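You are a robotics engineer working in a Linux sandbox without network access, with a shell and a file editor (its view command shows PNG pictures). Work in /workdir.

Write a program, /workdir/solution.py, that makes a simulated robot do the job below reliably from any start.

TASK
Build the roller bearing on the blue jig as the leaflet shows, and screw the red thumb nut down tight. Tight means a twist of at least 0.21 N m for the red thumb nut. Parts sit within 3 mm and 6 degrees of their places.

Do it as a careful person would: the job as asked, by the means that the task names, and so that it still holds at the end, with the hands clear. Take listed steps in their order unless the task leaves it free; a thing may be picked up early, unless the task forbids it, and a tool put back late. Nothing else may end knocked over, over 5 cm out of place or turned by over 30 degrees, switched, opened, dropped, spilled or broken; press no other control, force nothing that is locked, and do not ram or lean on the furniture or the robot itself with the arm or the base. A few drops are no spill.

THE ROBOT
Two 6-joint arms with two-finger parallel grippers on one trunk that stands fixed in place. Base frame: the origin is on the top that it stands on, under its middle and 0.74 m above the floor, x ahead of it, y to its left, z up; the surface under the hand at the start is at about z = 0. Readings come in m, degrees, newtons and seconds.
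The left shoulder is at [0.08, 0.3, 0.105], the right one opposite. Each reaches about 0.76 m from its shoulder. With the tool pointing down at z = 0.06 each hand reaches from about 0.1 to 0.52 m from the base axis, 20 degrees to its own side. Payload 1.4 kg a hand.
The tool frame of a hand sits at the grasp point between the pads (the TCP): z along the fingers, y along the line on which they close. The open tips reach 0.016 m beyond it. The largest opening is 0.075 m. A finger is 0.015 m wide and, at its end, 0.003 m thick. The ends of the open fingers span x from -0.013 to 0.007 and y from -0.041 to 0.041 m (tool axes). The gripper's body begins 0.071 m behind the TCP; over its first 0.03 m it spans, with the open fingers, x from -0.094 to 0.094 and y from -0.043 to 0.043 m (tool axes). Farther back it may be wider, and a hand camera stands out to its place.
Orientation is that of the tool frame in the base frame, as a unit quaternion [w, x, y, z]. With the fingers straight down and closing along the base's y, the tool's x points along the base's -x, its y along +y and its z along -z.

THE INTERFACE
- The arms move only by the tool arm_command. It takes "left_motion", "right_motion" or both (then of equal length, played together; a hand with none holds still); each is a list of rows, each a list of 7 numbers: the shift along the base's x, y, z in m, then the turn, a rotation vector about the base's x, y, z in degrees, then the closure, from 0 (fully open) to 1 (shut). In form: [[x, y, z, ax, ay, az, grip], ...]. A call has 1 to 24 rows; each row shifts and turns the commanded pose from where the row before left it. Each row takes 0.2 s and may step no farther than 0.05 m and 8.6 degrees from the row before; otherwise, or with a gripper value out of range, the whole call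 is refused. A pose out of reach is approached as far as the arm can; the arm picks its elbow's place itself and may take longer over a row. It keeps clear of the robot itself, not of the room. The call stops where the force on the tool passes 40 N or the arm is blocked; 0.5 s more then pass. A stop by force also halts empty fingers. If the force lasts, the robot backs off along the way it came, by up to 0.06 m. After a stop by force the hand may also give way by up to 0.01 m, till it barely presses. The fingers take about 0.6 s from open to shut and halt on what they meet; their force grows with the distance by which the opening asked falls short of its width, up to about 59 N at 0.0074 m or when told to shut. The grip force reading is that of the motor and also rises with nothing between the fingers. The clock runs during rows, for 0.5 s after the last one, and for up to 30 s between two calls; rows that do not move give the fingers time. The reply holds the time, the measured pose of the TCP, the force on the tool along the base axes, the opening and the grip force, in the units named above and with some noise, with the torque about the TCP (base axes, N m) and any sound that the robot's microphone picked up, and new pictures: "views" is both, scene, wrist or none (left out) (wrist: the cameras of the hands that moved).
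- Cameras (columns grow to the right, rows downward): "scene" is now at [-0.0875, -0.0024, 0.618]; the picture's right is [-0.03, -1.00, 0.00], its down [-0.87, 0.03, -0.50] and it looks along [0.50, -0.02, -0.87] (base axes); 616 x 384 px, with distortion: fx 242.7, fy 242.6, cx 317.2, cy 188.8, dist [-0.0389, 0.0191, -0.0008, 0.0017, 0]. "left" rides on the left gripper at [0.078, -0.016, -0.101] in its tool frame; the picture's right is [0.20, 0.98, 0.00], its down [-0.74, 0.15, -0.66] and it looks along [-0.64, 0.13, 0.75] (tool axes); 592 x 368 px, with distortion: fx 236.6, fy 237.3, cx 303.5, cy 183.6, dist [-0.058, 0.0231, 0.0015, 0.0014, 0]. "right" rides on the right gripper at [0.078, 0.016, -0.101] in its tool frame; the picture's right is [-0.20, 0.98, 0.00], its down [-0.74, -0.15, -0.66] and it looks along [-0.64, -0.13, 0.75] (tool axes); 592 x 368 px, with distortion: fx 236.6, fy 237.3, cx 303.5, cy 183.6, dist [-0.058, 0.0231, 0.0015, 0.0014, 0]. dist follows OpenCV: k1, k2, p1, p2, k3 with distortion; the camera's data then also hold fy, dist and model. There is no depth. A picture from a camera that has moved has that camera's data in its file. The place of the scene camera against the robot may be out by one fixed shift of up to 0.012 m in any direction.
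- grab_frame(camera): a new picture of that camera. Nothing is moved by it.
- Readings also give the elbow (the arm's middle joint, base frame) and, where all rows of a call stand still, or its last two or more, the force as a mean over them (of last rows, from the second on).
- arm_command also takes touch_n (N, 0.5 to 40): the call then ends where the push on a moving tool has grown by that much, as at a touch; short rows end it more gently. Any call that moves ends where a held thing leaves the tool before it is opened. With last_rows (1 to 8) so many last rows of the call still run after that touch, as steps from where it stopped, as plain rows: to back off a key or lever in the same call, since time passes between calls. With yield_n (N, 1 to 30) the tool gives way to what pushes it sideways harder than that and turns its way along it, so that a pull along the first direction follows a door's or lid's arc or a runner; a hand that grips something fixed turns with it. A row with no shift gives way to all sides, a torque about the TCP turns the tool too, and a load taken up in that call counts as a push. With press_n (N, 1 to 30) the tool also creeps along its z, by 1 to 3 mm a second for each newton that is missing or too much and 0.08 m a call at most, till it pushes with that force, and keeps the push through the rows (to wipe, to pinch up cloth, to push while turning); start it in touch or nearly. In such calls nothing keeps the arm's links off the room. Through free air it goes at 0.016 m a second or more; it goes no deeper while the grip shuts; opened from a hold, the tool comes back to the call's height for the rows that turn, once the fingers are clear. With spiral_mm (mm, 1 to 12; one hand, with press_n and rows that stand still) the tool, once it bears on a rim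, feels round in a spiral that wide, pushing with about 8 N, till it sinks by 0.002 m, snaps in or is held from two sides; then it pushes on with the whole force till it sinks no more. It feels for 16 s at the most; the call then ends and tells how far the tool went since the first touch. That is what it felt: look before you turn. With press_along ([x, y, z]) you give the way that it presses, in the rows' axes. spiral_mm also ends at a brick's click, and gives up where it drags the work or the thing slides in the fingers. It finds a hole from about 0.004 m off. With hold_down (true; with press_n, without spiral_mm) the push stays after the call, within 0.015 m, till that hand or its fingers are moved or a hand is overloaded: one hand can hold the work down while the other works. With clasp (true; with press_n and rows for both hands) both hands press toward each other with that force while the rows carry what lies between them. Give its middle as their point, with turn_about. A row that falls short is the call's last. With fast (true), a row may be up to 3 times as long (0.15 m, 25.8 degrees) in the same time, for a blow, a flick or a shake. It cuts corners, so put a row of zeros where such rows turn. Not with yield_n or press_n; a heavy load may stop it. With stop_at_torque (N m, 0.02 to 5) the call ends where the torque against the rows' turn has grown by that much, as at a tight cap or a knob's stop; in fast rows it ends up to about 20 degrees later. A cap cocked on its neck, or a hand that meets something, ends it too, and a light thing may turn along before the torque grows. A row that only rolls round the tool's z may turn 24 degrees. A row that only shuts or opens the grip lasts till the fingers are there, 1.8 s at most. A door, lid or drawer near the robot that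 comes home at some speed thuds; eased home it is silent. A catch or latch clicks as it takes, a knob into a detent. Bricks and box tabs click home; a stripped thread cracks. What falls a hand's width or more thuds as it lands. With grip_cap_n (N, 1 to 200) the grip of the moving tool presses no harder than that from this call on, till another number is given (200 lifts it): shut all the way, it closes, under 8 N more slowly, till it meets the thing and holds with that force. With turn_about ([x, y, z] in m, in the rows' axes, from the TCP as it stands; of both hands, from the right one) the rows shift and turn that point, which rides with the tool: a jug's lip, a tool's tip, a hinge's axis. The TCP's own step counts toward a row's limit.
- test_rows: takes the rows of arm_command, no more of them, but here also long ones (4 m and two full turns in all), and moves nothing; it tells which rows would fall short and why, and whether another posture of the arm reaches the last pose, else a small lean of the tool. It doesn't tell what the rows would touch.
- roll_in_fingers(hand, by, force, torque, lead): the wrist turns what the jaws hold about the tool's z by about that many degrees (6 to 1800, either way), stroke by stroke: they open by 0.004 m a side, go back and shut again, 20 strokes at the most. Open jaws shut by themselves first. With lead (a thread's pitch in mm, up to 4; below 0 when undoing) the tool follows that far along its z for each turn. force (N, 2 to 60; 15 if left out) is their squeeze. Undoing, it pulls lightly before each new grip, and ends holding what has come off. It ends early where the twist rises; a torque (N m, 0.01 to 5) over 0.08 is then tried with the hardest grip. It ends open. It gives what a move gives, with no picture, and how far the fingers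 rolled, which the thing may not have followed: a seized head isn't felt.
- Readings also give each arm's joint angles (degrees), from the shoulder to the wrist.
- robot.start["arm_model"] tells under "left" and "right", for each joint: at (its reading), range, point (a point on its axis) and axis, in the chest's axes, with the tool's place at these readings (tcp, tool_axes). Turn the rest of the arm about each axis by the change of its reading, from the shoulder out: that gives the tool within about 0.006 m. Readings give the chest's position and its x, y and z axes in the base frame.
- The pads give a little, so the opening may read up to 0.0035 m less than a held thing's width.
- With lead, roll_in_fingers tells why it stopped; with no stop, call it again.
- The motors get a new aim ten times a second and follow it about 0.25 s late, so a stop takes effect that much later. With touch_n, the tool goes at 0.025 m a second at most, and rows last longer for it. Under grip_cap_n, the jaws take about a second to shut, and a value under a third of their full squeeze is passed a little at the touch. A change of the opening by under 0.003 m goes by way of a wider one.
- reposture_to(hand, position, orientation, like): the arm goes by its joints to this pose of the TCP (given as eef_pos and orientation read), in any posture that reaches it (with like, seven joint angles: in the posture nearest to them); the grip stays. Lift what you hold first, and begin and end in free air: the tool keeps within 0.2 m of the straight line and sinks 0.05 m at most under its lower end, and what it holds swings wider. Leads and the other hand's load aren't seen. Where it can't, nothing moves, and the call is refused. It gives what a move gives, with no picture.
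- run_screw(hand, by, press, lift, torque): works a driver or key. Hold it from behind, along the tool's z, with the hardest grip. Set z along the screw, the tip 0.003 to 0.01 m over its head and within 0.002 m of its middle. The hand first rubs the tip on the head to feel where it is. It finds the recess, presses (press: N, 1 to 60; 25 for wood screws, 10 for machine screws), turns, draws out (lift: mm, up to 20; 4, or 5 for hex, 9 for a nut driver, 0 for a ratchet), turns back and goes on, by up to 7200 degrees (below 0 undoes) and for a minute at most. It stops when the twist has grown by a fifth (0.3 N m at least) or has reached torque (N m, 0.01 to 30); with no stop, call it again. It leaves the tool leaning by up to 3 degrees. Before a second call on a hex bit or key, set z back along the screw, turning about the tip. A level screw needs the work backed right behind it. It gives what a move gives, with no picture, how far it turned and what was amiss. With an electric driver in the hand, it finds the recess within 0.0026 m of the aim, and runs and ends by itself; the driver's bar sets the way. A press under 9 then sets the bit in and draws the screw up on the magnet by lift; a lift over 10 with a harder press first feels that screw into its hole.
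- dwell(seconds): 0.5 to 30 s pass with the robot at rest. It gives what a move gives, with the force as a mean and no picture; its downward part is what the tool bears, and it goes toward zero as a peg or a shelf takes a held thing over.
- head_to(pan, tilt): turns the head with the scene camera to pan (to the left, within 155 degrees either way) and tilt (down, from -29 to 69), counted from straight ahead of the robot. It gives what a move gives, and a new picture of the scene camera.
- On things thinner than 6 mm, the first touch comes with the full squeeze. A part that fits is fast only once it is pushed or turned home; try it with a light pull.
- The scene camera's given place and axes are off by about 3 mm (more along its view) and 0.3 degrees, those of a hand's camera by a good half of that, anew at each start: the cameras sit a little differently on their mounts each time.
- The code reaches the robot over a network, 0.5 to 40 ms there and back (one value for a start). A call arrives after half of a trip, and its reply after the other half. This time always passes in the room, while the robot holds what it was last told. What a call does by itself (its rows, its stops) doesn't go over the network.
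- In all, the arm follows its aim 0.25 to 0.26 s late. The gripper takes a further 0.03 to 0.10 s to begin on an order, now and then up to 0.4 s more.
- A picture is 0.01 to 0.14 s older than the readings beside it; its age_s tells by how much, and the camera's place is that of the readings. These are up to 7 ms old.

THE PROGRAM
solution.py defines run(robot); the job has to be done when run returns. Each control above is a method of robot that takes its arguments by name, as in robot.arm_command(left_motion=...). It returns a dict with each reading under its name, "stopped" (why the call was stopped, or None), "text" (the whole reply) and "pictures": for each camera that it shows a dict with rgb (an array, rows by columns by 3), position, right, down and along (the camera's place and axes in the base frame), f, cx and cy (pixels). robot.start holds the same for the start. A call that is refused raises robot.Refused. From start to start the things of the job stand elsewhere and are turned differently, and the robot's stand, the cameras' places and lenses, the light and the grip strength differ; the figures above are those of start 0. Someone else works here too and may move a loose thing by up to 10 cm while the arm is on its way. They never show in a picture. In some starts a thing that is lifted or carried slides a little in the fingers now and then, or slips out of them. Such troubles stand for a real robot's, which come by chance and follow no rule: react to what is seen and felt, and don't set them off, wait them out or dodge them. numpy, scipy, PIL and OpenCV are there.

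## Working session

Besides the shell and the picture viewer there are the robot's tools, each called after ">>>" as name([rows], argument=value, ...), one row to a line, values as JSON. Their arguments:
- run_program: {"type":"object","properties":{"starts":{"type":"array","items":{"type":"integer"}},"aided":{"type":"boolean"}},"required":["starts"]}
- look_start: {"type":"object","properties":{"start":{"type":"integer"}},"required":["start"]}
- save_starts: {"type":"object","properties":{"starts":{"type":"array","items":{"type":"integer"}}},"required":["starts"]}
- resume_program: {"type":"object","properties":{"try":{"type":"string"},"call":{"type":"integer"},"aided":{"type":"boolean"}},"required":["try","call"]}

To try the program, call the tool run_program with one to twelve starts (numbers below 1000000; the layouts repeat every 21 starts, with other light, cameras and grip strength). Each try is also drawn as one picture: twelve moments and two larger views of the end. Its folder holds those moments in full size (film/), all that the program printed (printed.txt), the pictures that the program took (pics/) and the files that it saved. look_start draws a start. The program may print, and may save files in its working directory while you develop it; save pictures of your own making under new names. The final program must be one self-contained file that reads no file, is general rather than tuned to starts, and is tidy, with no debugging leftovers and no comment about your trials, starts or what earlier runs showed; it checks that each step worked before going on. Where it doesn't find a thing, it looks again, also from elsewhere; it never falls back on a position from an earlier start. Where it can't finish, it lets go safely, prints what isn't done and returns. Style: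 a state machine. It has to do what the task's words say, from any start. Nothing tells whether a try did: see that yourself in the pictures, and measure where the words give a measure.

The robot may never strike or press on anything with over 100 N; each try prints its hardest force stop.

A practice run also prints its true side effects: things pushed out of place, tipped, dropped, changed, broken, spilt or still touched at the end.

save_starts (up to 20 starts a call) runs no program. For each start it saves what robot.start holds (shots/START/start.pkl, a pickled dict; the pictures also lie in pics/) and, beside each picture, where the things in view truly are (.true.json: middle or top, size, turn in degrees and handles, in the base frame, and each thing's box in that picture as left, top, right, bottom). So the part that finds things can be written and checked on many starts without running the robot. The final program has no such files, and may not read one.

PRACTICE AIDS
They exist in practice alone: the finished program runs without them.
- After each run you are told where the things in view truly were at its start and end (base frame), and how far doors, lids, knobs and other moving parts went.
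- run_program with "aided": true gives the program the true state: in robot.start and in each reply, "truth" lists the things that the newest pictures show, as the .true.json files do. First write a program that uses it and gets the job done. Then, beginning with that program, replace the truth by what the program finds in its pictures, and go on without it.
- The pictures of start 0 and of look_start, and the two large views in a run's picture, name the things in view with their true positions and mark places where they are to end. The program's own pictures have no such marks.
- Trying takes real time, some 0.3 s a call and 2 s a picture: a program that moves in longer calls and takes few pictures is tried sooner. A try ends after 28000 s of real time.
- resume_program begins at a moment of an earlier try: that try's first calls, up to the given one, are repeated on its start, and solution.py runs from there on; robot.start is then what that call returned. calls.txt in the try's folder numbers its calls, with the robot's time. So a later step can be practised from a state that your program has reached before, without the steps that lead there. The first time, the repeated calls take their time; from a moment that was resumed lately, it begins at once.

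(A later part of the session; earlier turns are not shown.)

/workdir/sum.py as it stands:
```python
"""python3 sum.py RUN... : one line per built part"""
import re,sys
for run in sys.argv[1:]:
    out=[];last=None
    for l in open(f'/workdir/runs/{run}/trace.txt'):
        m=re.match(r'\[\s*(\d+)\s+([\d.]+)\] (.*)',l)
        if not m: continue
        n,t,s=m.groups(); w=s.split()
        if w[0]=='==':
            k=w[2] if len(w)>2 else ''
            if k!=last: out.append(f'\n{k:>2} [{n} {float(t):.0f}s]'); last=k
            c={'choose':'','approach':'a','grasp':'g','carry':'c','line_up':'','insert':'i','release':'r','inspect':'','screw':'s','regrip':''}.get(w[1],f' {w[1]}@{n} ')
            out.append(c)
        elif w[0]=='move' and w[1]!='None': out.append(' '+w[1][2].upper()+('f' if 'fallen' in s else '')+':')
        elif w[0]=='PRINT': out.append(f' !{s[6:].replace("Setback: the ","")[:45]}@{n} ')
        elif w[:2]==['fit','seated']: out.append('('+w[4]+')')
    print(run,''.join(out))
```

>>> run_program(starts=[113,8,117,129,130,131,132,133,135,136,137,139], aided=true)

```text
start 113: the program ran to its end; ended at 1612 s after 706 calls; force stops 0; side effects: none; picture: runs/039_start113/film.png
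truly, at the start (base frame, m): bearing roller middle [0.573, -0.084, 0.013], turned -121.0 degrees; bearing roller middle [0.359, -0.223, 0.013], turned 51.0 degrees; bearing roller middle [0.528, 0.066, 0.013], turned 119.0 degrees; bearing roller middle [0.084, -0.027, 0.013], turned -139.0 degrees; bearing roller middle [0.213, 0.132, 0.013], turned -180.0 degrees; bearing roller middle [0.465, 0.163, 0.013], turned 42.0 degrees; bearing roller middle [0.315, -0.24, 0.013], turned 45.0 degrees; bearing roller middle [0.34, -0.183, 0.013], turned 155.0 degrees; bearing roller middle [0.375, -0.161, 0.013], turned 174.0 degrees; bearing roller middle [0.168, -0.229, 0.013], turned -65.0 degrees; bearing roller middle [0.214, -0.253, 0.013], turned 102.0 degrees; bearing roller middle [0.472, -0.2, 0.013], turned 52.0 degrees; ribbed inner ring middle [0.626, 0.06, 0.016], turned -59.0 degrees; brass cage middle [0.543, -0.209, 0.013], turned 93.0 degrees; wide outer ring middle [0.802, -0.09, 0.018], turned -46.0 degrees; thin angle ring middle [0.748, 0.12, 0.007], turned 81.0 degrees
truly, at the end (base frame, m): bearing roller middle [0.451, -0.101, 0.03], turned 175.0 degrees; bearing roller middle [0.453, -0.038, 0.03], turned -66.0 degrees; bearing roller middle [0.472, -0.034, 0.03], turned -171.0 degrees; bearing roller middle [0.469, -0.106, 0.03], turned -39.0 degrees; wide outer ring middle [0.47, -0.071, 0.03], turned -76.0 degrees; thin angle ring middle [0.47, -0.07, 0.05], turned -97.0 degrees; clamp disc middle [0.471, -0.07, 0.062], turned -93.0 degrees; red thumb nut middle [0.47, -0.07, 0.075], turned -106.0 degrees
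Setback: the outer ring did not go in
Setback: the outer ring did not go in
Setback: the outer ring did not go in
The bearing is built and the thumb nut is tight.
calls 706 built 18

start 8: the program ran to its end; ended at 1312 s after 556 calls; force stops 0; side effects: none; picture: runs/039_start8/film.png
truly, at the start (base frame, m): bearing roller middle [0.573, -0.084, 0.013], turned -121.0 degrees; bearing roller middle [0.359, -0.223, 0.013], turned 51.0 degrees; bearing roller middle [0.528, 0.066, 0.013], turned 119.0 degrees; bearing roller middle [0.084, -0.027, 0.013], turned -139.0 degrees; bearing roller middle [0.213, 0.132, 0.013], turned -180.0 degrees; bearing roller middle [0.465, 0.163, 0.013], turned 42.0 degrees; bearing roller middle [0.315, -0.24, 0.013], turned 45.0 degrees; bearing roller middle [0.34, -0.183, 0.013], turned 155.0 degrees; bearing roller middle [0.375, -0.161, 0.013], turned 174.0 degrees; bearing roller middle [0.168, -0.229, 0.013], turned -65.0 degrees; bearing roller middle [0.214, -0.253, 0.013], turned 102.0 degrees; bearing roller middle [0.472, -0.2, 0.013], turned 52.0 degrees; ribbed inner ring middle [0.626, 0.06, 0.016], turned -59.0 degrees; brass cage middle [0.543, -0.209, 0.013], turned 93.0 degrees; wide outer ring middle [0.802, -0.09, 0.018], turned -46.0 degrees; thin angle ring middle [0.748, 0.12, 0.007], turned 81.0 degrees
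truly, at the end (base frame, m): bearing roller middle [0.489, -0.038, 0.03], turned -106.0 degrees; bearing roller middle [0.436, -0.087, 0.03], turned 100.0 degrees; bearing roller middle [0.431, -0.113, 0.019], turned 124.0 degrees; bearing roller middle [0.122, 0.077, 0.013], turned -93.0 degrees; bearing roller middle [0.502, -0.052, 0.03], turned 132.0 degrees; bearing roller middle [0.179, 0.071, 0.013], turned 12.0 degrees; bearing roller middle [0.432, -0.068, 0.03], turned 176.0 degrees; bearing roller middle [0.453, -0.037, 0.03], turned -66.0 degrees; bearing roller middle [0.471, -0.033, 0.03], turned -159.0 degrees; bearing roller middle [0.486, -0.102, 0.03], turned -64.0 degrees; bearing roller middle [0.467, -0.106, 0.03], turned -41.0 degrees; ribbed inner ring middle [0.47, -0.07, 0.028], turned 45.0 degrees; brass cage middle [0.469, -0.069, 0.025], turned -33.0 degrees; wide outer ring middle [0.802, -0.09, 0.018], turned -46.0 degrees; thin angle ring middle [0.748, 0.12, 0.007], turned 81.0 degrees; clamp disc middle [0.375, 0.122, 0.005], turned -61.0 degrees
Setback: the cage has shifted in the fingers
Setback: the left arm stopped: stopped in row 15 (left hand): the held thing left the tool; the commanded pose is now the measured one
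Setback: the fingers did not get down beside the fallen roller
Setback: the fingers did not get down beside the roller
Setback: the fingers did not get down beside the roller
Setback: the fingers did not get down beside the fallen roller
Setback: the fingers did not get down beside the roller
Setback: the fingers did not get down beside the roller
Setback: the fingers did not get down beside the fallen roller
Setback: the fingers did not get down beside the fallen roller
Setback: the roller did not go in
Setback: the right arm stopped: right hand out of reach, approached as far as the arm can
Not done: roller, roller, roller, outer ring, angle ring, clamp disc, thumb nut
calls 556 built 11

start 117: the program ran to its end; ended at 1158 s after 510 calls; force stops 0; side effects: none; picture: runs/039_start117/film.png
truly, at the start (base frame, m): bearing roller middle [0.443, 0.136, 0.013], turned 81.0 degrees; bearing roller middle [0.394, 0.108, 0.013], turned 140.0 degrees; bearing roller middle [0.165, 0.114, 0.013], turned -133.0 degrees; bearing roller middle [0.161, 0.034, 0.013], turned 0.0 degrees; bearing roller middle [0.087, -0.007, 0.013], turned -93.0 degrees; bearing roller middle [0.052, -0.172, 0.013], turned 150.0 degrees; bearing roller middle [0.355, -0.123, 0.013], turned 56.0 degrees; bearing roller middle [0.291, -0.237, 0.013], turned -143.0 degrees; bearing roller middle [0.113, 0.056, 0.013], turned 136.0 degrees; bearing roller middle [0.063, 0.046, 0.013], turned -131.0 degrees; bearing roller middle [0.469, -0.218, 0.013], turned 61.0 degrees; bearing roller middle [0.518, -0.136, 0.013], turned 167.0 degrees; ribbed inner ring middle [0.249, 0.269, 0.016], turned 49.0 degrees; brass cage middle [0.067, 0.152, 0.013], turned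 29.0 degrees; wide outer ring middle [0.213, 0.39, 0.018], turned 172.0 degrees; thin angle ring middle [0.401, 0.234, 0.007], turned -30.0 degrees
truly, at the end (base frame, m): bearing roller middle [0.268, 0.084, 0.03], turned 92.0 degrees; bearing roller middle [0.234, 0.124, 0.03], turned 16.0 degrees; bearing roller middle [0.307, 0.118, 0.03], turned -90.0 degrees; bearing roller middle [0.273, 0.156, 0.03], turned 126.0 degrees; bearing roller middle [0.291, 0.15, 0.03], turned 116.0 degrees; bearing roller middle [0.241, 0.141, 0.03], turned -165.0 degrees; bearing roller middle [0.237, 0.105, 0.03], turned -117.0 degrees; bearing roller middle [0.255, 0.153, 0.03], turned 141.0 degrees; bearing roller middle [0.303, 0.136, 0.03], turned 178.0 degrees; bearing roller middle [0.25, 0.09, 0.03], turned 146.0 degrees; bearing roller middle [0.286, 0.087, 0.03], turned -10.0 degrees; bearing roller middle [0.301, 0.1, 0.03], turned 78.0 degrees; ribbed inner ring middle [0.27, 0.12, 0.028], turned 3.0 degrees; brass cage middle [0.27, 0.121, 0.025], turned 26.0 degrees; wide outer ring middle [0.27, 0.119, 0.03], turned 68.0 degrees; thin angle ring middle [0.27, 0.12, 0.05], turned -76.0 degrees
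Setback: the cage has shifted in the fingers
Setback: the left arm stopped: stopped in row 7 (left hand): the held thing left the tool; the commanded pose is now the measured one
Setback: the fingers did not get down beside the roller
The bearing is built and the thumb nut is tight.
calls 510 built 18

start 129: the program ran to its end; ended at 1261 s after 574 calls; force stops 0; side effects: none; picture: runs/039_start129/film.png
truly, at the start (base frame, m): bearing roller middle [0.143, 0.238, 0.013], turned -41.0 degrees; bearing roller middle [0.423, -0.119, 0.013], turned 56.0 degrees; bearing roller middle [0.401, -0.163, 0.013], turned -143.0 degrees; bearing roller middle [0.141, 0.152, 0.013], turned 156.0 degrees; bearing roller middle [0.214, 0.091, 0.013], turned 160.0 degrees; bearing roller middle [0.364, -0.035, 0.013], turned 67.0 degrees; bearing roller middle [0.311, 0.199, 0.013], turned -110.0 degrees; bearing roller middle [0.086, -0.18, 0.013], turned -119.0 degrees; bearing roller middle [0.297, -0.288, 0.013], turned -60.0 degrees; bearing roller middle [0.144, -0.034, 0.013], turned -49.0 degrees; bearing roller middle [0.489, -0.243, 0.013], turned -142.0 degrees; bearing roller middle [0.123, -0.164, 0.013], turned -138.0 degrees; ribbed inner ring middle [0.449, 0.027, 0.016], turned 43.0 degrees; brass cage middle [0.238, 0.233, 0.013], turned 2.0 degrees; wide outer ring middle [0.309, 0.375, 0.018], turned -40.0 degrees; clamp disc middle [0.383, 0.23, 0.005], turned 159.0 degrees
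truly, at the end (base frame, m): bearing roller middle [0.302, 0.102, 0.03], turned 33.0 degrees; bearing roller middle [0.288, 0.089, 0.03], turned 84.0 degrees; bearing roller middle [0.339, 0.101, 0.03], turned 6.0 degrees; bearing roller middle [0.317, 0.033, 0.03], turned -159.0 degrees; bearing roller middle [0.356, 0.069, 0.03], turned -154.0 degrees; bearing roller middle [0.352, 0.087, 0.03], turned -159.0 degrees; bearing roller middle [0.32, 0.106, 0.03], turned -37.0 degrees; bearing roller middle [0.336, 0.037, 0.03], turned -108.0 degrees; bearing roller middle [0.283, 0.072, 0.03], turned -125.0 degrees; bearing roller middle [0.299, 0.039, 0.03], turned -69.0 degrees; bearing roller middle [0.287, 0.053, 0.03], turned 71.0 degrees; ribbed inner ring middle [0.32, 0.07, 0.028], turned -62.0 degrees; brass cage middle [0.319, 0.07, 0.025], turned 28.0 degrees; wide outer ring middle [0.32, 0.07, 0.03], turned -96.0 degrees; thin angle ring middle [0.32, 0.07, 0.05], turned 149.0 degrees; clamp disc middle [0.32, 0.07, 0.062], turned 128.0 degrees
Setback: the left arm stopped: stopped in row 10 (left hand): the held thing left the tool; the commanded pose is now the measured one
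Setback: the left arm stopped: stopped in row 14 (left hand): the held thing left the tool; the commanded pose is now the measured one
Setback: the roller has shifted in the fingers
The bearing is built and the thumb nut is tight.
calls 574 built 18

start 130: the program ran to its end; ended at 1039 s after 446 calls; force stops 0; side effects: none; picture: runs/039_start130/film.png
truly, at the start (base frame, m): bearing roller middle [0.318, 0.066, 0.013], turned 87.0 degrees; bearing roller middle [0.236, 0.153, 0.013], turned 171.0 degrees; bearing roller middle [0.448, 0.04, 0.013], turned -78.0 degrees; bearing roller middle [0.359, -0.06, 0.013], turned -38.0 degrees; bearing roller middle [0.325, -0.158, 0.013], turned -61.0 degrees; bearing roller middle [0.183, 0.183, 0.013], turned -175.0 degrees; bearing roller middle [0.264, 0.115, 0.013], turned -95.0 degrees; bearing roller middle [0.078, -0.102, 0.013], turned -96.0 degrees; bearing roller middle [0.389, 0.296, 0.013], turned 84.0 degrees; bearing roller middle [0.428, -0.066, 0.013], turned -77.0 degrees; bearing roller middle [0.093, 0.112, 0.013], turned -168.0 degrees; bearing roller middle [0.146, 0.092, 0.013], turned -74.0 degrees; ribbed inner ring middle [0.383, 0.487, 0.016], turned 19.0 degrees; brass cage middle [0.535, 0.123, 0.013], turned -102.0 degrees; wide outer ring middle [0.618, 0.423, 0.018], turned -47.0 degrees; thin angle ring middle [0.319, 0.357, 0.007], turned 149.0 degrees
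truly, at the end (base frame, m): bearing roller middle [0.407, 0.167, 0.03], turned 157.0 degrees; bearing roller middle [0.372, 0.106, 0.03], turned 127.0 degrees; bearing roller middle [0.391, 0.105, 0.03], turned 162.0 degrees; bearing roller middle [0.371, 0.176, 0.03], turned 10.0 degrees; bearing roller middle [0.417, 0.151, 0.03], turned 49.0 degrees; bearing roller middle [0.355, 0.115, 0.03], turned 111.0 degrees; bearing roller middle [0.346, 0.15, 0.03], turned 160.0 degrees; bearing roller middle [0.39, 0.176, 0.03], turned 57.0 degrees; bearing roller middle [0.417, 0.132, 0.03], turned 62.0 degrees; bearing roller middle [0.345, 0.132, 0.03], turned -74.0 degrees; bearing roller middle [0.407, 0.115, 0.03], turned -139.0 degrees; bearing roller middle [0.355, 0.167, 0.03], turned -81.0 degrees; ribbed inner ring middle [0.382, 0.141, 0.028], turned -41.0 degrees; brass cage middle [0.381, 0.141, 0.025], turned -75.0 degrees; wide outer ring middle [0.381, 0.14, 0.03], turned -72.0 degrees; thin angle ring middle [0.382, 0.141, 0.05], turned 104.0 degrees
The bearing is built and the thumb nut is tight.
calls 446 built 18

start 131: the program ran to its end; ended at 1030 s after 447 calls; force stops 0; side effects: none; picture: runs/039_start131/film.png
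truly, at the start (base frame, m): bearing roller middle [0.482, 0.173, 0.013], turned -129.0 degrees; bearing roller middle [0.166, 0.054, 0.013], turned -83.0 degrees; bearing roller middle [0.225, 0.061, 0.013], turned 173.0 degrees; bearing roller middle [0.14, -0.125, 0.013], turned -1.0 degrees; bearing roller middle [0.428, -0.135, 0.013], turned -161.0 degrees; bearing roller middle [0.446, -0.024, 0.013], turned -104.0 degrees; bearing roller middle [0.197, 0.012, 0.013], turned -106.0 degrees; bearing roller middle [0.24, 0.011, 0.013], turned 140.0 degrees; bearing roller middle [0.188, -0.057, 0.013], turned 38.0 degrees; bearing roller middle [0.131, 0.019, 0.013], turned -25.0 degrees; bearing roller middle [0.261, 0.255, 0.013], turned 91.0 degrees; bearing roller middle [0.306, -0.241, 0.013], turned -51.0 degrees; ribbed inner ring middle [0.18, 0.252, 0.016], turned 57.0 degrees; brass cage middle [0.365, 0.276, 0.013], turned -52.0 degrees; wide outer ring middle [0.389, 0.431, 0.018], turned 55.0 degrees; thin angle ring middle [0.16, 0.453, 0.007], turned -16.0 degrees
truly, at the end (base frame, m): bearing roller middle [0.337, 0.152, 0.03], turned -3.0 degrees; bearing roller middle [0.284, 0.118, 0.03], turned -160.0 degrees; bearing roller middle [0.357, 0.121, 0.03], turned -140.0 degrees; bearing roller middle [0.351, 0.139, 0.03], turned 123.0 degrees; bearing roller middle [0.352, 0.103, 0.03], turned -73.0 degrees; bearing roller middle [0.303, 0.087, 0.03], turned 81.0 degrees; bearing roller middle [0.318, 0.156, 0.03], turned 33.0 degrees; bearing roller middle [0.3, 0.15, 0.03], turned -68.0 degrees; bearing roller middle [0.339, 0.089, 0.03], turned 55.0 degrees; bearing roller middle [0.321, 0.083, 0.03], turned -22.0 degrees; bearing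 roller middle [0.289, 0.1, 0.03], turned -23.0 degrees; bearing roller middle [0.288, 0.136, 0.03], turned 118.0 degrees; ribbed inner ring middle [0.32, 0.12, 0.028], turned -3.0 degrees; brass cage middle [0.32, 0.119, 0.025], turned -87.0 degrees; wide outer ring middle [0.32, 0.12, 0.03], turned -6.0 degrees; thin angle ring middle [0.32, 0.12, 0.05], turned -124.0 degrees
The bearing is built and the thumb nut is tight.
calls 447 built 18

start 132: the program ran to its end; ended at 1005 s after 421 calls; force stops 0; side effects: none; picture: runs/039_start132/film.png
truly, at the start (base frame, m): bearing roller middle [0.158, 0.079, 0.013], turned -167.0 degrees; bearing roller middle [0.213, 0.141, 0.013], turned 3.0 degrees; bearing roller middle [0.487, -0.049, 0.013], turned -13.0 degrees; bearing roller middle [0.2, -0.055, 0.013], turned -137.0 degrees; bearing roller middle [0.49, -0.125, 0.013], turned 93.0 degrees; bearing roller middle [0.063, -0.092, 0.013], turned 71.0 degrees; bearing roller middle [0.17, 0.124, 0.013], turned 14.0 degrees; bearing roller middle [0.208, 0.076, 0.013], turned 58.0 degrees; bearing roller middle [0.464, 0.086, 0.013], turned 27.0 degrees; bearing roller middle [0.449, 0.176, 0.013], turned 7.0 degrees; bearing roller middle [0.415, -0.108, 0.013], turned 80.0 degrees; bearing roller middle [0.515, -0.192, 0.013], turned 99.0 degrees; ribbed inner ring middle [0.241, 0.259, 0.016], turned 27.0 degrees; brass cage middle [0.371, 0.263, 0.013], turned 96.0 degrees; wide outer ring middle [0.464, 0.434, 0.018], turned 11.0 degrees; thin angle ring middle [0.28, 0.398, 0.007], turned 90.0 degrees
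truly, at the end (base frame, m): bearing roller middle [0.319, 0.157, 0.03], turned -30.0 degrees; bearing roller middle [0.357, 0.122, 0.03], turned 48.0 degrees; bearing roller middle [0.352, 0.103, 0.03], turned -56.0 degrees; bearing roller middle [0.32, 0.084, 0.03], turned -136.0 degrees; bearing roller middle [0.288, 0.138, 0.03], turned 47.0 degrees; bearing roller middle [0.351, 0.14, 0.03], turned -171.0 degrees; bearing roller middle [0.283, 0.12, 0.03], turned -75.0 degrees; bearing roller middle [0.301, 0.151, 0.03], turned -152.0 degrees; bearing roller middle [0.339, 0.089, 0.03], turned 102.0 degrees; bearing roller middle [0.288, 0.102, 0.03], turned -112.0 degrees; bearing roller middle [0.337, 0.152, 0.03], turned -119.0 degrees; bearing roller middle [0.302, 0.088, 0.03], turned -125.0 degrees; ribbed inner ring middle [0.32, 0.12, 0.028], turned -3.0 degrees; brass cage middle [0.319, 0.121, 0.025], turned 31.0 degrees; wide outer ring middle [0.32, 0.12, 0.03], turned -52.0 degrees; thin angle ring middle [0.32, 0.12, 0.05], turned 30.0 degrees
The bearing is built and the thumb nut is tight.
calls 421 built 18

start 133: the program ran to its end; ended at 1010 s after 416 calls; force stops 0; side effects: none; picture: runs/039_start133/film.png
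truly, at the start (base frame, m): bearing roller middle [0.44, 0.117, 0.013], turned -26.0 degrees; bearing roller middle [0.305, -0.294, 0.013], turned 5.0 degrees; bearing roller middle [0.461, -0.061, 0.013], turned 65.0 degrees; bearing roller middle [0.583, -0.145, 0.013], turned 114.0 degrees; bearing roller middle [0.295, 0.257, 0.013], turned 116.0 degrees; bearing roller middle [0.423, 0.206, 0.013], turned 119.0 degrees; bearing roller middle [0.164, 0.097, 0.013], turned 33.0 degrees; bearing roller middle [0.516, -0.211, 0.013], turned -87.0 degrees; bearing roller middle [0.335, -0.221, 0.013], turned 85.0 degrees; bearing roller middle [0.246, 0.019, 0.013], turned -132.0 degrees; bearing roller middle [0.435, -0.214, 0.013], turned -51.0 degrees; bearing roller middle [0.207, -0.027, 0.013], turned -133.0 degrees; ribbed inner ring middle [0.126, -0.023, 0.016], turned -79.0 degrees; brass cage middle [0.394, 0.308, 0.013], turned -76.0 degrees; wide outer ring middle [0.245, 0.382, 0.018], turned -173.0 degrees; thin angle ring middle [0.058, 0.17, 0.007], turned 105.0 degrees
truly, at the end (base frame, m): bearing roller middle [0.319, 0.156, 0.03], turned 63.0 degrees; bearing roller middle [0.301, 0.089, 0.03], turned 33.0 degrees; bearing roller middle [0.337, 0.152, 0.03], turned 125.0 degrees; bearing roller middle [0.288, 0.103, 0.03], turned 10.0 degrees; bearing roller middle [0.319, 0.084, 0.03], turned 59.0 degrees; bearing roller middle [0.283, 0.121, 0.03], turned -116.0 degrees; bearing roller middle [0.338, 0.089, 0.03], turned -119.0 degrees; bearing roller middle [0.288, 0.139, 0.03], turned 145.0 degrees; bearing roller middle [0.351, 0.139, 0.03], turned -56.0 degrees; bearing roller middle [0.302, 0.151, 0.03], turned 156.0 degrees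; bearing roller middle [0.356, 0.121, 0.03], turned -74.0 degrees; ribbed inner ring middle [0.32, 0.12, 0.028], turned -124.0 degrees; brass cage middle [0.319, 0.121, 0.025], turned -150.0 degrees; wide outer ring middle [0.319, 0.121, 0.03], turned 112.0 degrees; thin angle ring middle [0.32, 0.12, 0.05], turned 150.0 degrees; clamp disc middle [0.319, 0.12, 0.062], turned -144.0 degrees
Setback: the angle ring has shifted in the fingers
The bearing is built and the thumb nut is tight.
calls 416 built 18

start 135: the program ran to its end; ended at 1027 s after 444 calls; force stops 0; side effects: none; picture: runs/039_start135/film.png
truly, at the start (base frame, m): bearing roller middle [0.436, 0.072, 0.013], turned 25.0 degrees; bearing roller middle [0.429, -0.04, 0.013], turned 17.0 degrees; bearing roller middle [0.221, 0.192, 0.013], turned 67.0 degrees; bearing roller middle [0.093, 0.085, 0.013], turned -73.0 degrees; bearing roller middle [0.232, 0.137, 0.013], turned 2.0 degrees; bearing roller middle [0.123, -0.019, 0.013], turned -156.0 degrees; bearing roller middle [0.329, -0.122, 0.013], turned 87.0 degrees; bearing roller middle [0.227, 0.345, 0.013], turned -75.0 degrees; bearing roller middle [0.497, -0.001, 0.013], turned 150.0 degrees; bearing roller middle [0.462, -0.108, 0.013], turned -21.0 degrees; bearing roller middle [0.195, -0.023, 0.013], turned -145.0 degrees; bearing roller middle [0.182, 0.103, 0.013], turned -52.0 degrees; ribbed inner ring middle [0.437, 0.187, 0.016], turned 146.0 degrees; brass cage middle [0.322, 0.441, 0.013], turned 86.0 degrees; wide outer ring middle [0.046, 0.493, 0.018], turned 62.0 degrees; thin angle ring middle [0.437, 0.349, 0.007], turned 1.0 degrees
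truly, at the end (base frame, m): bearing roller middle [0.319, 0.256, 0.03], turned 149.0 degrees; bearing roller middle [0.337, 0.252, 0.03], turned -132.0 degrees; bearing roller middle [0.283, 0.22, 0.03], turned -21.0 degrees; bearing roller middle [0.351, 0.239, 0.03], turned 3.0 degrees; bearing roller middle [0.338, 0.189, 0.03], turned -28.0 degrees; bearing roller middle [0.301, 0.251, 0.03], turned 40.0 degrees; bearing roller middle [0.301, 0.188, 0.03], turned 162.0 degrees; bearing roller middle [0.351, 0.202, 0.03], turned -121.0 degrees; bearing roller middle [0.288, 0.238, 0.03], turned 56.0 degrees; bearing roller middle [0.32, 0.184, 0.03], turned -145.0 degrees; bearing roller middle [0.288, 0.202, 0.03], turned -114.0 degrees; ribbed inner ring middle [0.32, 0.22, 0.028], turned 146.0 degrees; brass cage middle [0.319, 0.22, 0.025], turned 0.0 degrees; wide outer ring middle [0.319, 0.219, 0.03], turned -58.0 degrees; thin angle ring middle [0.32, 0.22, 0.05], turned -14.0 degrees; clamp disc middle [0.32, 0.22, 0.062], turned -171.0 degrees
The bearing is built and the thumb nut is tight.
calls 444 built 18

start 136: the program ran to its end; ended at 1159 s after 480 calls; force stops 0; side effects: none; picture: runs/039_start136/film.png
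truly, at the start (base frame, m): bearing roller middle [0.122, 0.11, 0.013], turned 59.0 degrees; bearing roller middle [0.096, 0.046, 0.013], turned 0.0 degrees; bearing roller middle [0.429, -0.057, 0.013], turned -167.0 degrees; bearing roller middle [0.397, -0.003, 0.013], turned -103.0 degrees; bearing roller middle [0.261, -0.134, 0.013], turned 37.0 degrees; bearing roller middle [0.438, 0.147, 0.013], turned 67.0 degrees; bearing roller middle [0.117, 0.151, 0.013], turned 151.0 degrees; bearing roller middle [0.079, 0.107, 0.013], turned -78.0 degrees; bearing roller middle [0.53, -0.057, 0.013], turned -117.0 degrees; bearing roller middle [0.101, -0.067, 0.013], turned 50.0 degrees; bearing roller middle [0.134, 0.068, 0.013], turned -172.0 degrees; bearing roller middle [0.43, -0.142, 0.013], turned 39.0 degrees; ribbed inner ring middle [0.191, 0.426, 0.016], turned -159.0 degrees; brass cage middle [0.386, 0.387, 0.013], turned 67.0 degrees; wide outer ring middle [0.466, 0.531, 0.018], turned -90.0 degrees; thin angle ring middle [0.226, 0.552, 0.007], turned -21.0 degrees
truly, at the end (base frame, m): bearing roller middle [0.351, 0.238, 0.03], turned 136.0 degrees; bearing roller middle [0.32, 0.256, 0.03], turned 151.0 degrees; bearing roller middle [0.301, 0.189, 0.03], turned -107.0 degrees; bearing roller middle [0.337, 0.188, 0.03], turned -12.0 degrees; bearing roller middle [0.338, 0.251, 0.03], turned 38.0 degrees; bearing roller middle [0.318, 0.183, 0.03], turned 67.0 degrees; bearing roller middle [0.283, 0.221, 0.03], turned -55.0 degrees; bearing roller middle [0.288, 0.239, 0.03], turned -13.0 degrees; bearing roller middle [0.301, 0.252, 0.03], turned -147.0 degrees; bearing roller middle [0.288, 0.203, 0.03], turned 129.0 degrees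; bearing roller middle [0.351, 0.201, 0.03], turned 144.0 degrees; ribbed inner ring middle [0.32, 0.22, 0.028], turned 142.0 degrees; brass cage middle [0.319, 0.22, 0.025], turned -31.0 degrees; wide outer ring middle [0.32, 0.22, 0.03], turned 179.0 degrees; thin angle ring middle [0.32, 0.22, 0.05], turned -96.0 degrees; clamp disc middle [0.32, 0.221, 0.062], turned 17.0 degrees
Setback: the fingers did not get down beside the roller
Setback: the fingers did not get down beside the roller
The bearing is built and the thumb nut is tight.
calls 480 built 18

start 137: the program ran to its end; ended at 1093 s after 475 calls; force stops 0; side effects: none; picture: runs/039_start137/film.png
truly, at the start (base frame, m): bearing roller middle [0.303, 0.217, 0.013], turned 108.0 degrees; bearing roller middle [0.182, -0.027, 0.013], turned -77.0 degrees; bearing roller middle [0.199, -0.287, 0.013], turned 96.0 degrees; bearing roller middle [0.103, -0.061, 0.013], turned -55.0 degrees; bearing roller middle [0.458, 0.046, 0.013], turned -108.0 degrees; bearing roller middle [0.435, 0.148, 0.013], turned 106.0 degrees; bearing roller middle [0.149, -0.126, 0.013], turned -44.0 degrees; bearing roller middle [0.348, -0.298, 0.013], turned -99.0 degrees; bearing roller middle [0.523, -0.25, 0.013], turned 46.0 degrees; bearing roller middle [0.428, 0.106, 0.013], turned -22.0 degrees; bearing roller middle [0.122, -0.214, 0.013], turned -145.0 degrees; bearing roller middle [0.127, -0.014, 0.013], turned 167.0 degrees; ribbed inner ring middle [0.402, 0.247, 0.016], turned 150.0 degrees; brass cage middle [0.181, 0.083, 0.013], turned 114.0 degrees; wide outer ring middle [0.344, 0.429, 0.018], turned -108.0 degrees; thin angle ring middle [0.174, 0.262, 0.007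], turned -81.0 degrees
truly, at the end (base frame, m): bearing roller middle [0.351, 0.09, 0.03], turned 137.0 degrees; bearing roller middle [0.302, 0.039, 0.03], turned -173.0 degrees; bearing roller middle [0.32, 0.034, 0.03], turned -55.0 degrees; bearing roller middle [0.301, 0.101, 0.03], turned 132.0 degrees; bearing roller middle [0.288, 0.052, 0.03], turned 73.0 degrees; bearing roller middle [0.319, 0.107, 0.03], turned 18.0 degrees; bearing roller middle [0.338, 0.039, 0.03], turned -147.0 degrees; bearing roller middle [0.337, 0.102, 0.03], turned -57.0 degrees; bearing roller middle [0.288, 0.088, 0.03], turned -84.0 degrees; bearing roller middle [0.283, 0.07, 0.03], turned 93.0 degrees; ribbed inner ring middle [0.32, 0.07, 0.028], turned 105.0 degrees; brass cage middle [0.319, 0.071, 0.025], turned 151.0 degrees; wide outer ring middle [0.32, 0.07, 0.03], turned -165.0 degrees; thin angle ring middle [0.32, 0.07, 0.05], turned -142.0 degrees; clamp disc middle [0.319, 0.07, 0.062], turned 153.0 degrees; red thumb nut middle [0.32, 0.07, 0.075], turned -105.0 degrees
The bearing is built and the thumb nut is tight.
calls 475 built 18

start 139: the program ran to its end; ended at 1168 s after 474 calls; force stops 0; side effects: none; picture: runs/039_start139/film.png
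truly, at the start (base frame, m): bearing roller middle [0.459, 0.257, 0.013], turned 28.0 degrees; bearing roller middle [0.375, -0.18, 0.013], turned 145.0 degrees; bearing roller middle [0.074, 0.115, 0.013], turned -137.0 degrees; bearing roller middle [0.488, 0.057, 0.013], turned 79.0 degrees; bearing roller middle [0.303, 0.36, 0.013], turned -82.0 degrees; bearing roller middle [0.346, 0.365, 0.013], turned 155.0 degrees; bearing roller middle [0.466, -0.085, 0.013], turned -67.0 degrees; bearing roller middle [0.169, 0.025, 0.013], turned 121.0 degrees; bearing roller middle [0.417, 0.105, 0.013], turned 129.0 degrees; bearing roller middle [0.429, 0.068, 0.013], turned -111.0 degrees; bearing roller middle [0.26, -0.133, 0.013], turned -62.0 degrees; bearing roller middle [0.212, 0.249, 0.013], turned -51.0 degrees; ribbed inner ring middle [0.314, 0.483, 0.016], turned 2.0 degrees; brass cage middle [0.162, 0.16, 0.013], turned -136.0 degrees; wide outer ring middle [0.455, 0.564, 0.018], turned -75.0 degrees; thin angle ring middle [0.129, 0.475, 0.007], turned 22.0 degrees
truly, at the end (base frame, m): bearing roller middle [0.338, 0.189, 0.03], turned 58.0 degrees; bearing roller middle [0.288, 0.239, 0.03], turned 6.0 degrees; bearing roller middle [0.32, 0.184, 0.03], turned -150.0 degrees; bearing roller middle [0.302, 0.189, 0.03], turned -117.0 degrees; bearing roller middle [0.284, 0.221, 0.03], turned -144.0 degrees; bearing roller middle [0.32, 0.258, 0.03], turned -160.0 degrees; bearing roller middle [0.352, 0.203, 0.03], turned 80.0 degrees; bearing roller middle [0.351, 0.24, 0.03], turned -169.0 degrees; bearing roller middle [0.301, 0.252, 0.03], turned -111.0 degrees; bearing roller middle [0.288, 0.202, 0.03], turned 101.0 degrees; bearing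 roller middle [0.338, 0.253, 0.03], turned -62.0 degrees; bearing roller middle [0.356, 0.221, 0.03], turned 9.0 degrees; ribbed inner ring middle [0.32, 0.22, 0.028], turned -43.0 degrees; brass cage middle [0.32, 0.221, 0.025], turned -120.0 degrees; wide outer ring middle [0.32, 0.221, 0.03], turned -163.0 degrees; thin angle ring middle [0.32, 0.22, 0.05], turned -68.0 degrees
The bearing is built and the thumb nut is tight.
calls 474 built 18
```

```bash
cd /workdir && python3 sum.py 039_start8 039_start113 | cut -c1-900
```

```text
039_start8 
   [0 0s] begin@0 
 0 [0 0s] survey@0  L:ag set_down@27  R:agcir(0.92)
 1 [49 178s] R:ag set_down@53  R:agc !cage has shifted in the fingers@62  recover@62  set_down@62  R:agcir(0.95)
 2 [73 267s] R:agcir(1.00) press@83 
 3 [86 304s] R:agcir(0.92)
 4 [98 333s] R:agcir(1.00)
 5 [109 360s] R:agcir(1.00)
 6 [119 385s] R:agcir(1.00) press@141 
 7 [144 436s] R:agcir(0.58) press@155 
 8 [158 472s] R:agcir(1.00)
 9 [171 500s] R:agcir(1.00)
10 [183 529s] R:agcir(0.92) press@199 
11 [202 570s] L:ag set_down@209  !left arm stopped: stopped in row 15 (left han@210  recover@210  L:ag set_down@223  L:ag set_down@237  R:agciir(0.12) press@289  R:agciiir(0.29) press@351  Rf:ag !fingers did not get down beside the fallen ro@357  recover@357  Lf:ag set_down@380  R:ag !fingers did not get down beside the roller@387  recover@387  R:ag !fingers did not get down beside the roller@390  recover@390  Rf:a Rf:ag !fingers did not get down beside the fallen ro@395  recover@395  Rf:a search@397  survey@397  R:ag !fingers did not get down beside the roller@405  recover@405  R:ag !fingers did not get down beside the roller@408  recover@408  search@409  search@410  search@411  search@412  Rf:ag !fingers did not get down beside the fallen ro@415  recover@415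  Rf:a Rf:ag !fingers did not get down beside the fallen ro@427  recover@427  Rf:ag set_down@440  R:agciiiii !roller did not go in
039_start113 
   [0 0s] begin@0 
 0 [0 0s] survey@0  L:ag set_down@29  R:a R:agcir(0.80)
 1 [55 191s] R:ag set_down@65  R:agcir(0.95)
 2 [87 264s] R:agcir(1.00) press@96 
 3 [99 300s] R:agcir(0.96)
 4 [118 337s] R:agcir(0.92)
 5 [128 363s] R:agcir(0.95)
 6 [141 391s] R:agcir(0.90) press@153 
 7 [156 429s] R:agcir(1.00)
 8 [169 457s] R:agcir(1.00)
 9 [180 483s] R:agcir(1.00)
10 [190 508s] R:agcir(0.00) press@205 
11 [208 549s] L:ag set_down@223  L:ag set_down@229  L:ag set_down@235  R:agcir(1.00)
12 [255 671s] R:agcir(0.92)
13 [271 701s] R:agcir(1.00)
14 [288 734s] draw_near@288  draw_near@293  draw_near@297  R:ag set_down@304  R:agciiiii !outer ring did not go in@354  recover@354  set_down@354  R:agciiiii !outer ring did not go in@417  recover@417  set_down@417  R:agciiiii !outer ring did not go in@477  recover@477  set_down@477  R:agciir(0.92)
15 [506 1155s] draw_near@506  L:ag set_down@524  R:agciir(0.90)
16 [552 1270s] R:agcir(0.90)
17 [564 1298s] R:agciiiiisssssssssssssssr(0.92)
18 [704 1604s] finish@704  !The bearing is built and the thumb nut is tig@706 
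```

```bash
cd /workdir && cat exp/nut.py; for s in 113 117 129 130 131 132 133 135 136 137 139; do python3 exp/nut.py 039_start$s | tail -3 | cut -c1-300; done
```

```text
import re,sys
def nut(run):
    L=open(f'runs/{run}/trace.txt').read().split('\n')
    out=[];on=False
    for l in L:
        if re.search('== (insert|screw) 17',l): on=True
        if not on: continue
        if '==' in l: out.append('\n'+l.split('==')[1].split()[0][:5])
        m=re.search(r'p \[(.*?)\] w ([\d.]+) F \[.*, (.*?)\] T ([-\d.]+).* ([\d.]+)s$',l)
        if m: out.append('%s/%s/%s/%.0fs'%(m.group(1).split()[2],m.group(3),m.group(4),float(m.group(5))))
    print(' '.join(out).replace('\nscrew','| screw'))
for r in sys.argv[1:]: nut(r)
inspe 
choos 
finis 223.3/0.0/0.03/6s 151.7/1.7/0.03/2s
inspe 
choos 
finis 152.8/-0.2/0.01/5s
inspe 
choos 
finis 150.4/0.8/-0.02/5s
inspe 
choos 
finis 152.5/0.8/-0.01/4s
inspe 
choos 
finis 153.4/0.7/-0.02/4s
inspe 
choos 
finis 147.8/0.3/-0.05/5s
inspe 
choos 
finis 152.9/0.5/-0.05/5s
press 117.4/-1.1/0.03/4s 98.9/8.8/0.06/6s 118.8/-0.1/-0.01/3s 117./0.0/0.0/3s 98.4/11.0/-0.01/6s 117.2/-0.9/-0.03/3s 
choos 
finis 151.9/-1.3/0.04/4s
inspe 
choos 
finis 150.3/-1.9/-0.06/4s
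press 113./-1.3/-0.02/5s 100.2/7.4/0.03/6s 110.4/-0.4/0.01/3s 113.6/0.7/0.0/3s 100.3/7.2/-0.01/6s 111.8/0.1/-0.02/3s 
choos 
finis 148.2/1.3/-0.03/4s
inspe 
choos 
finis 147.9/-0.7/0.0/5s
```

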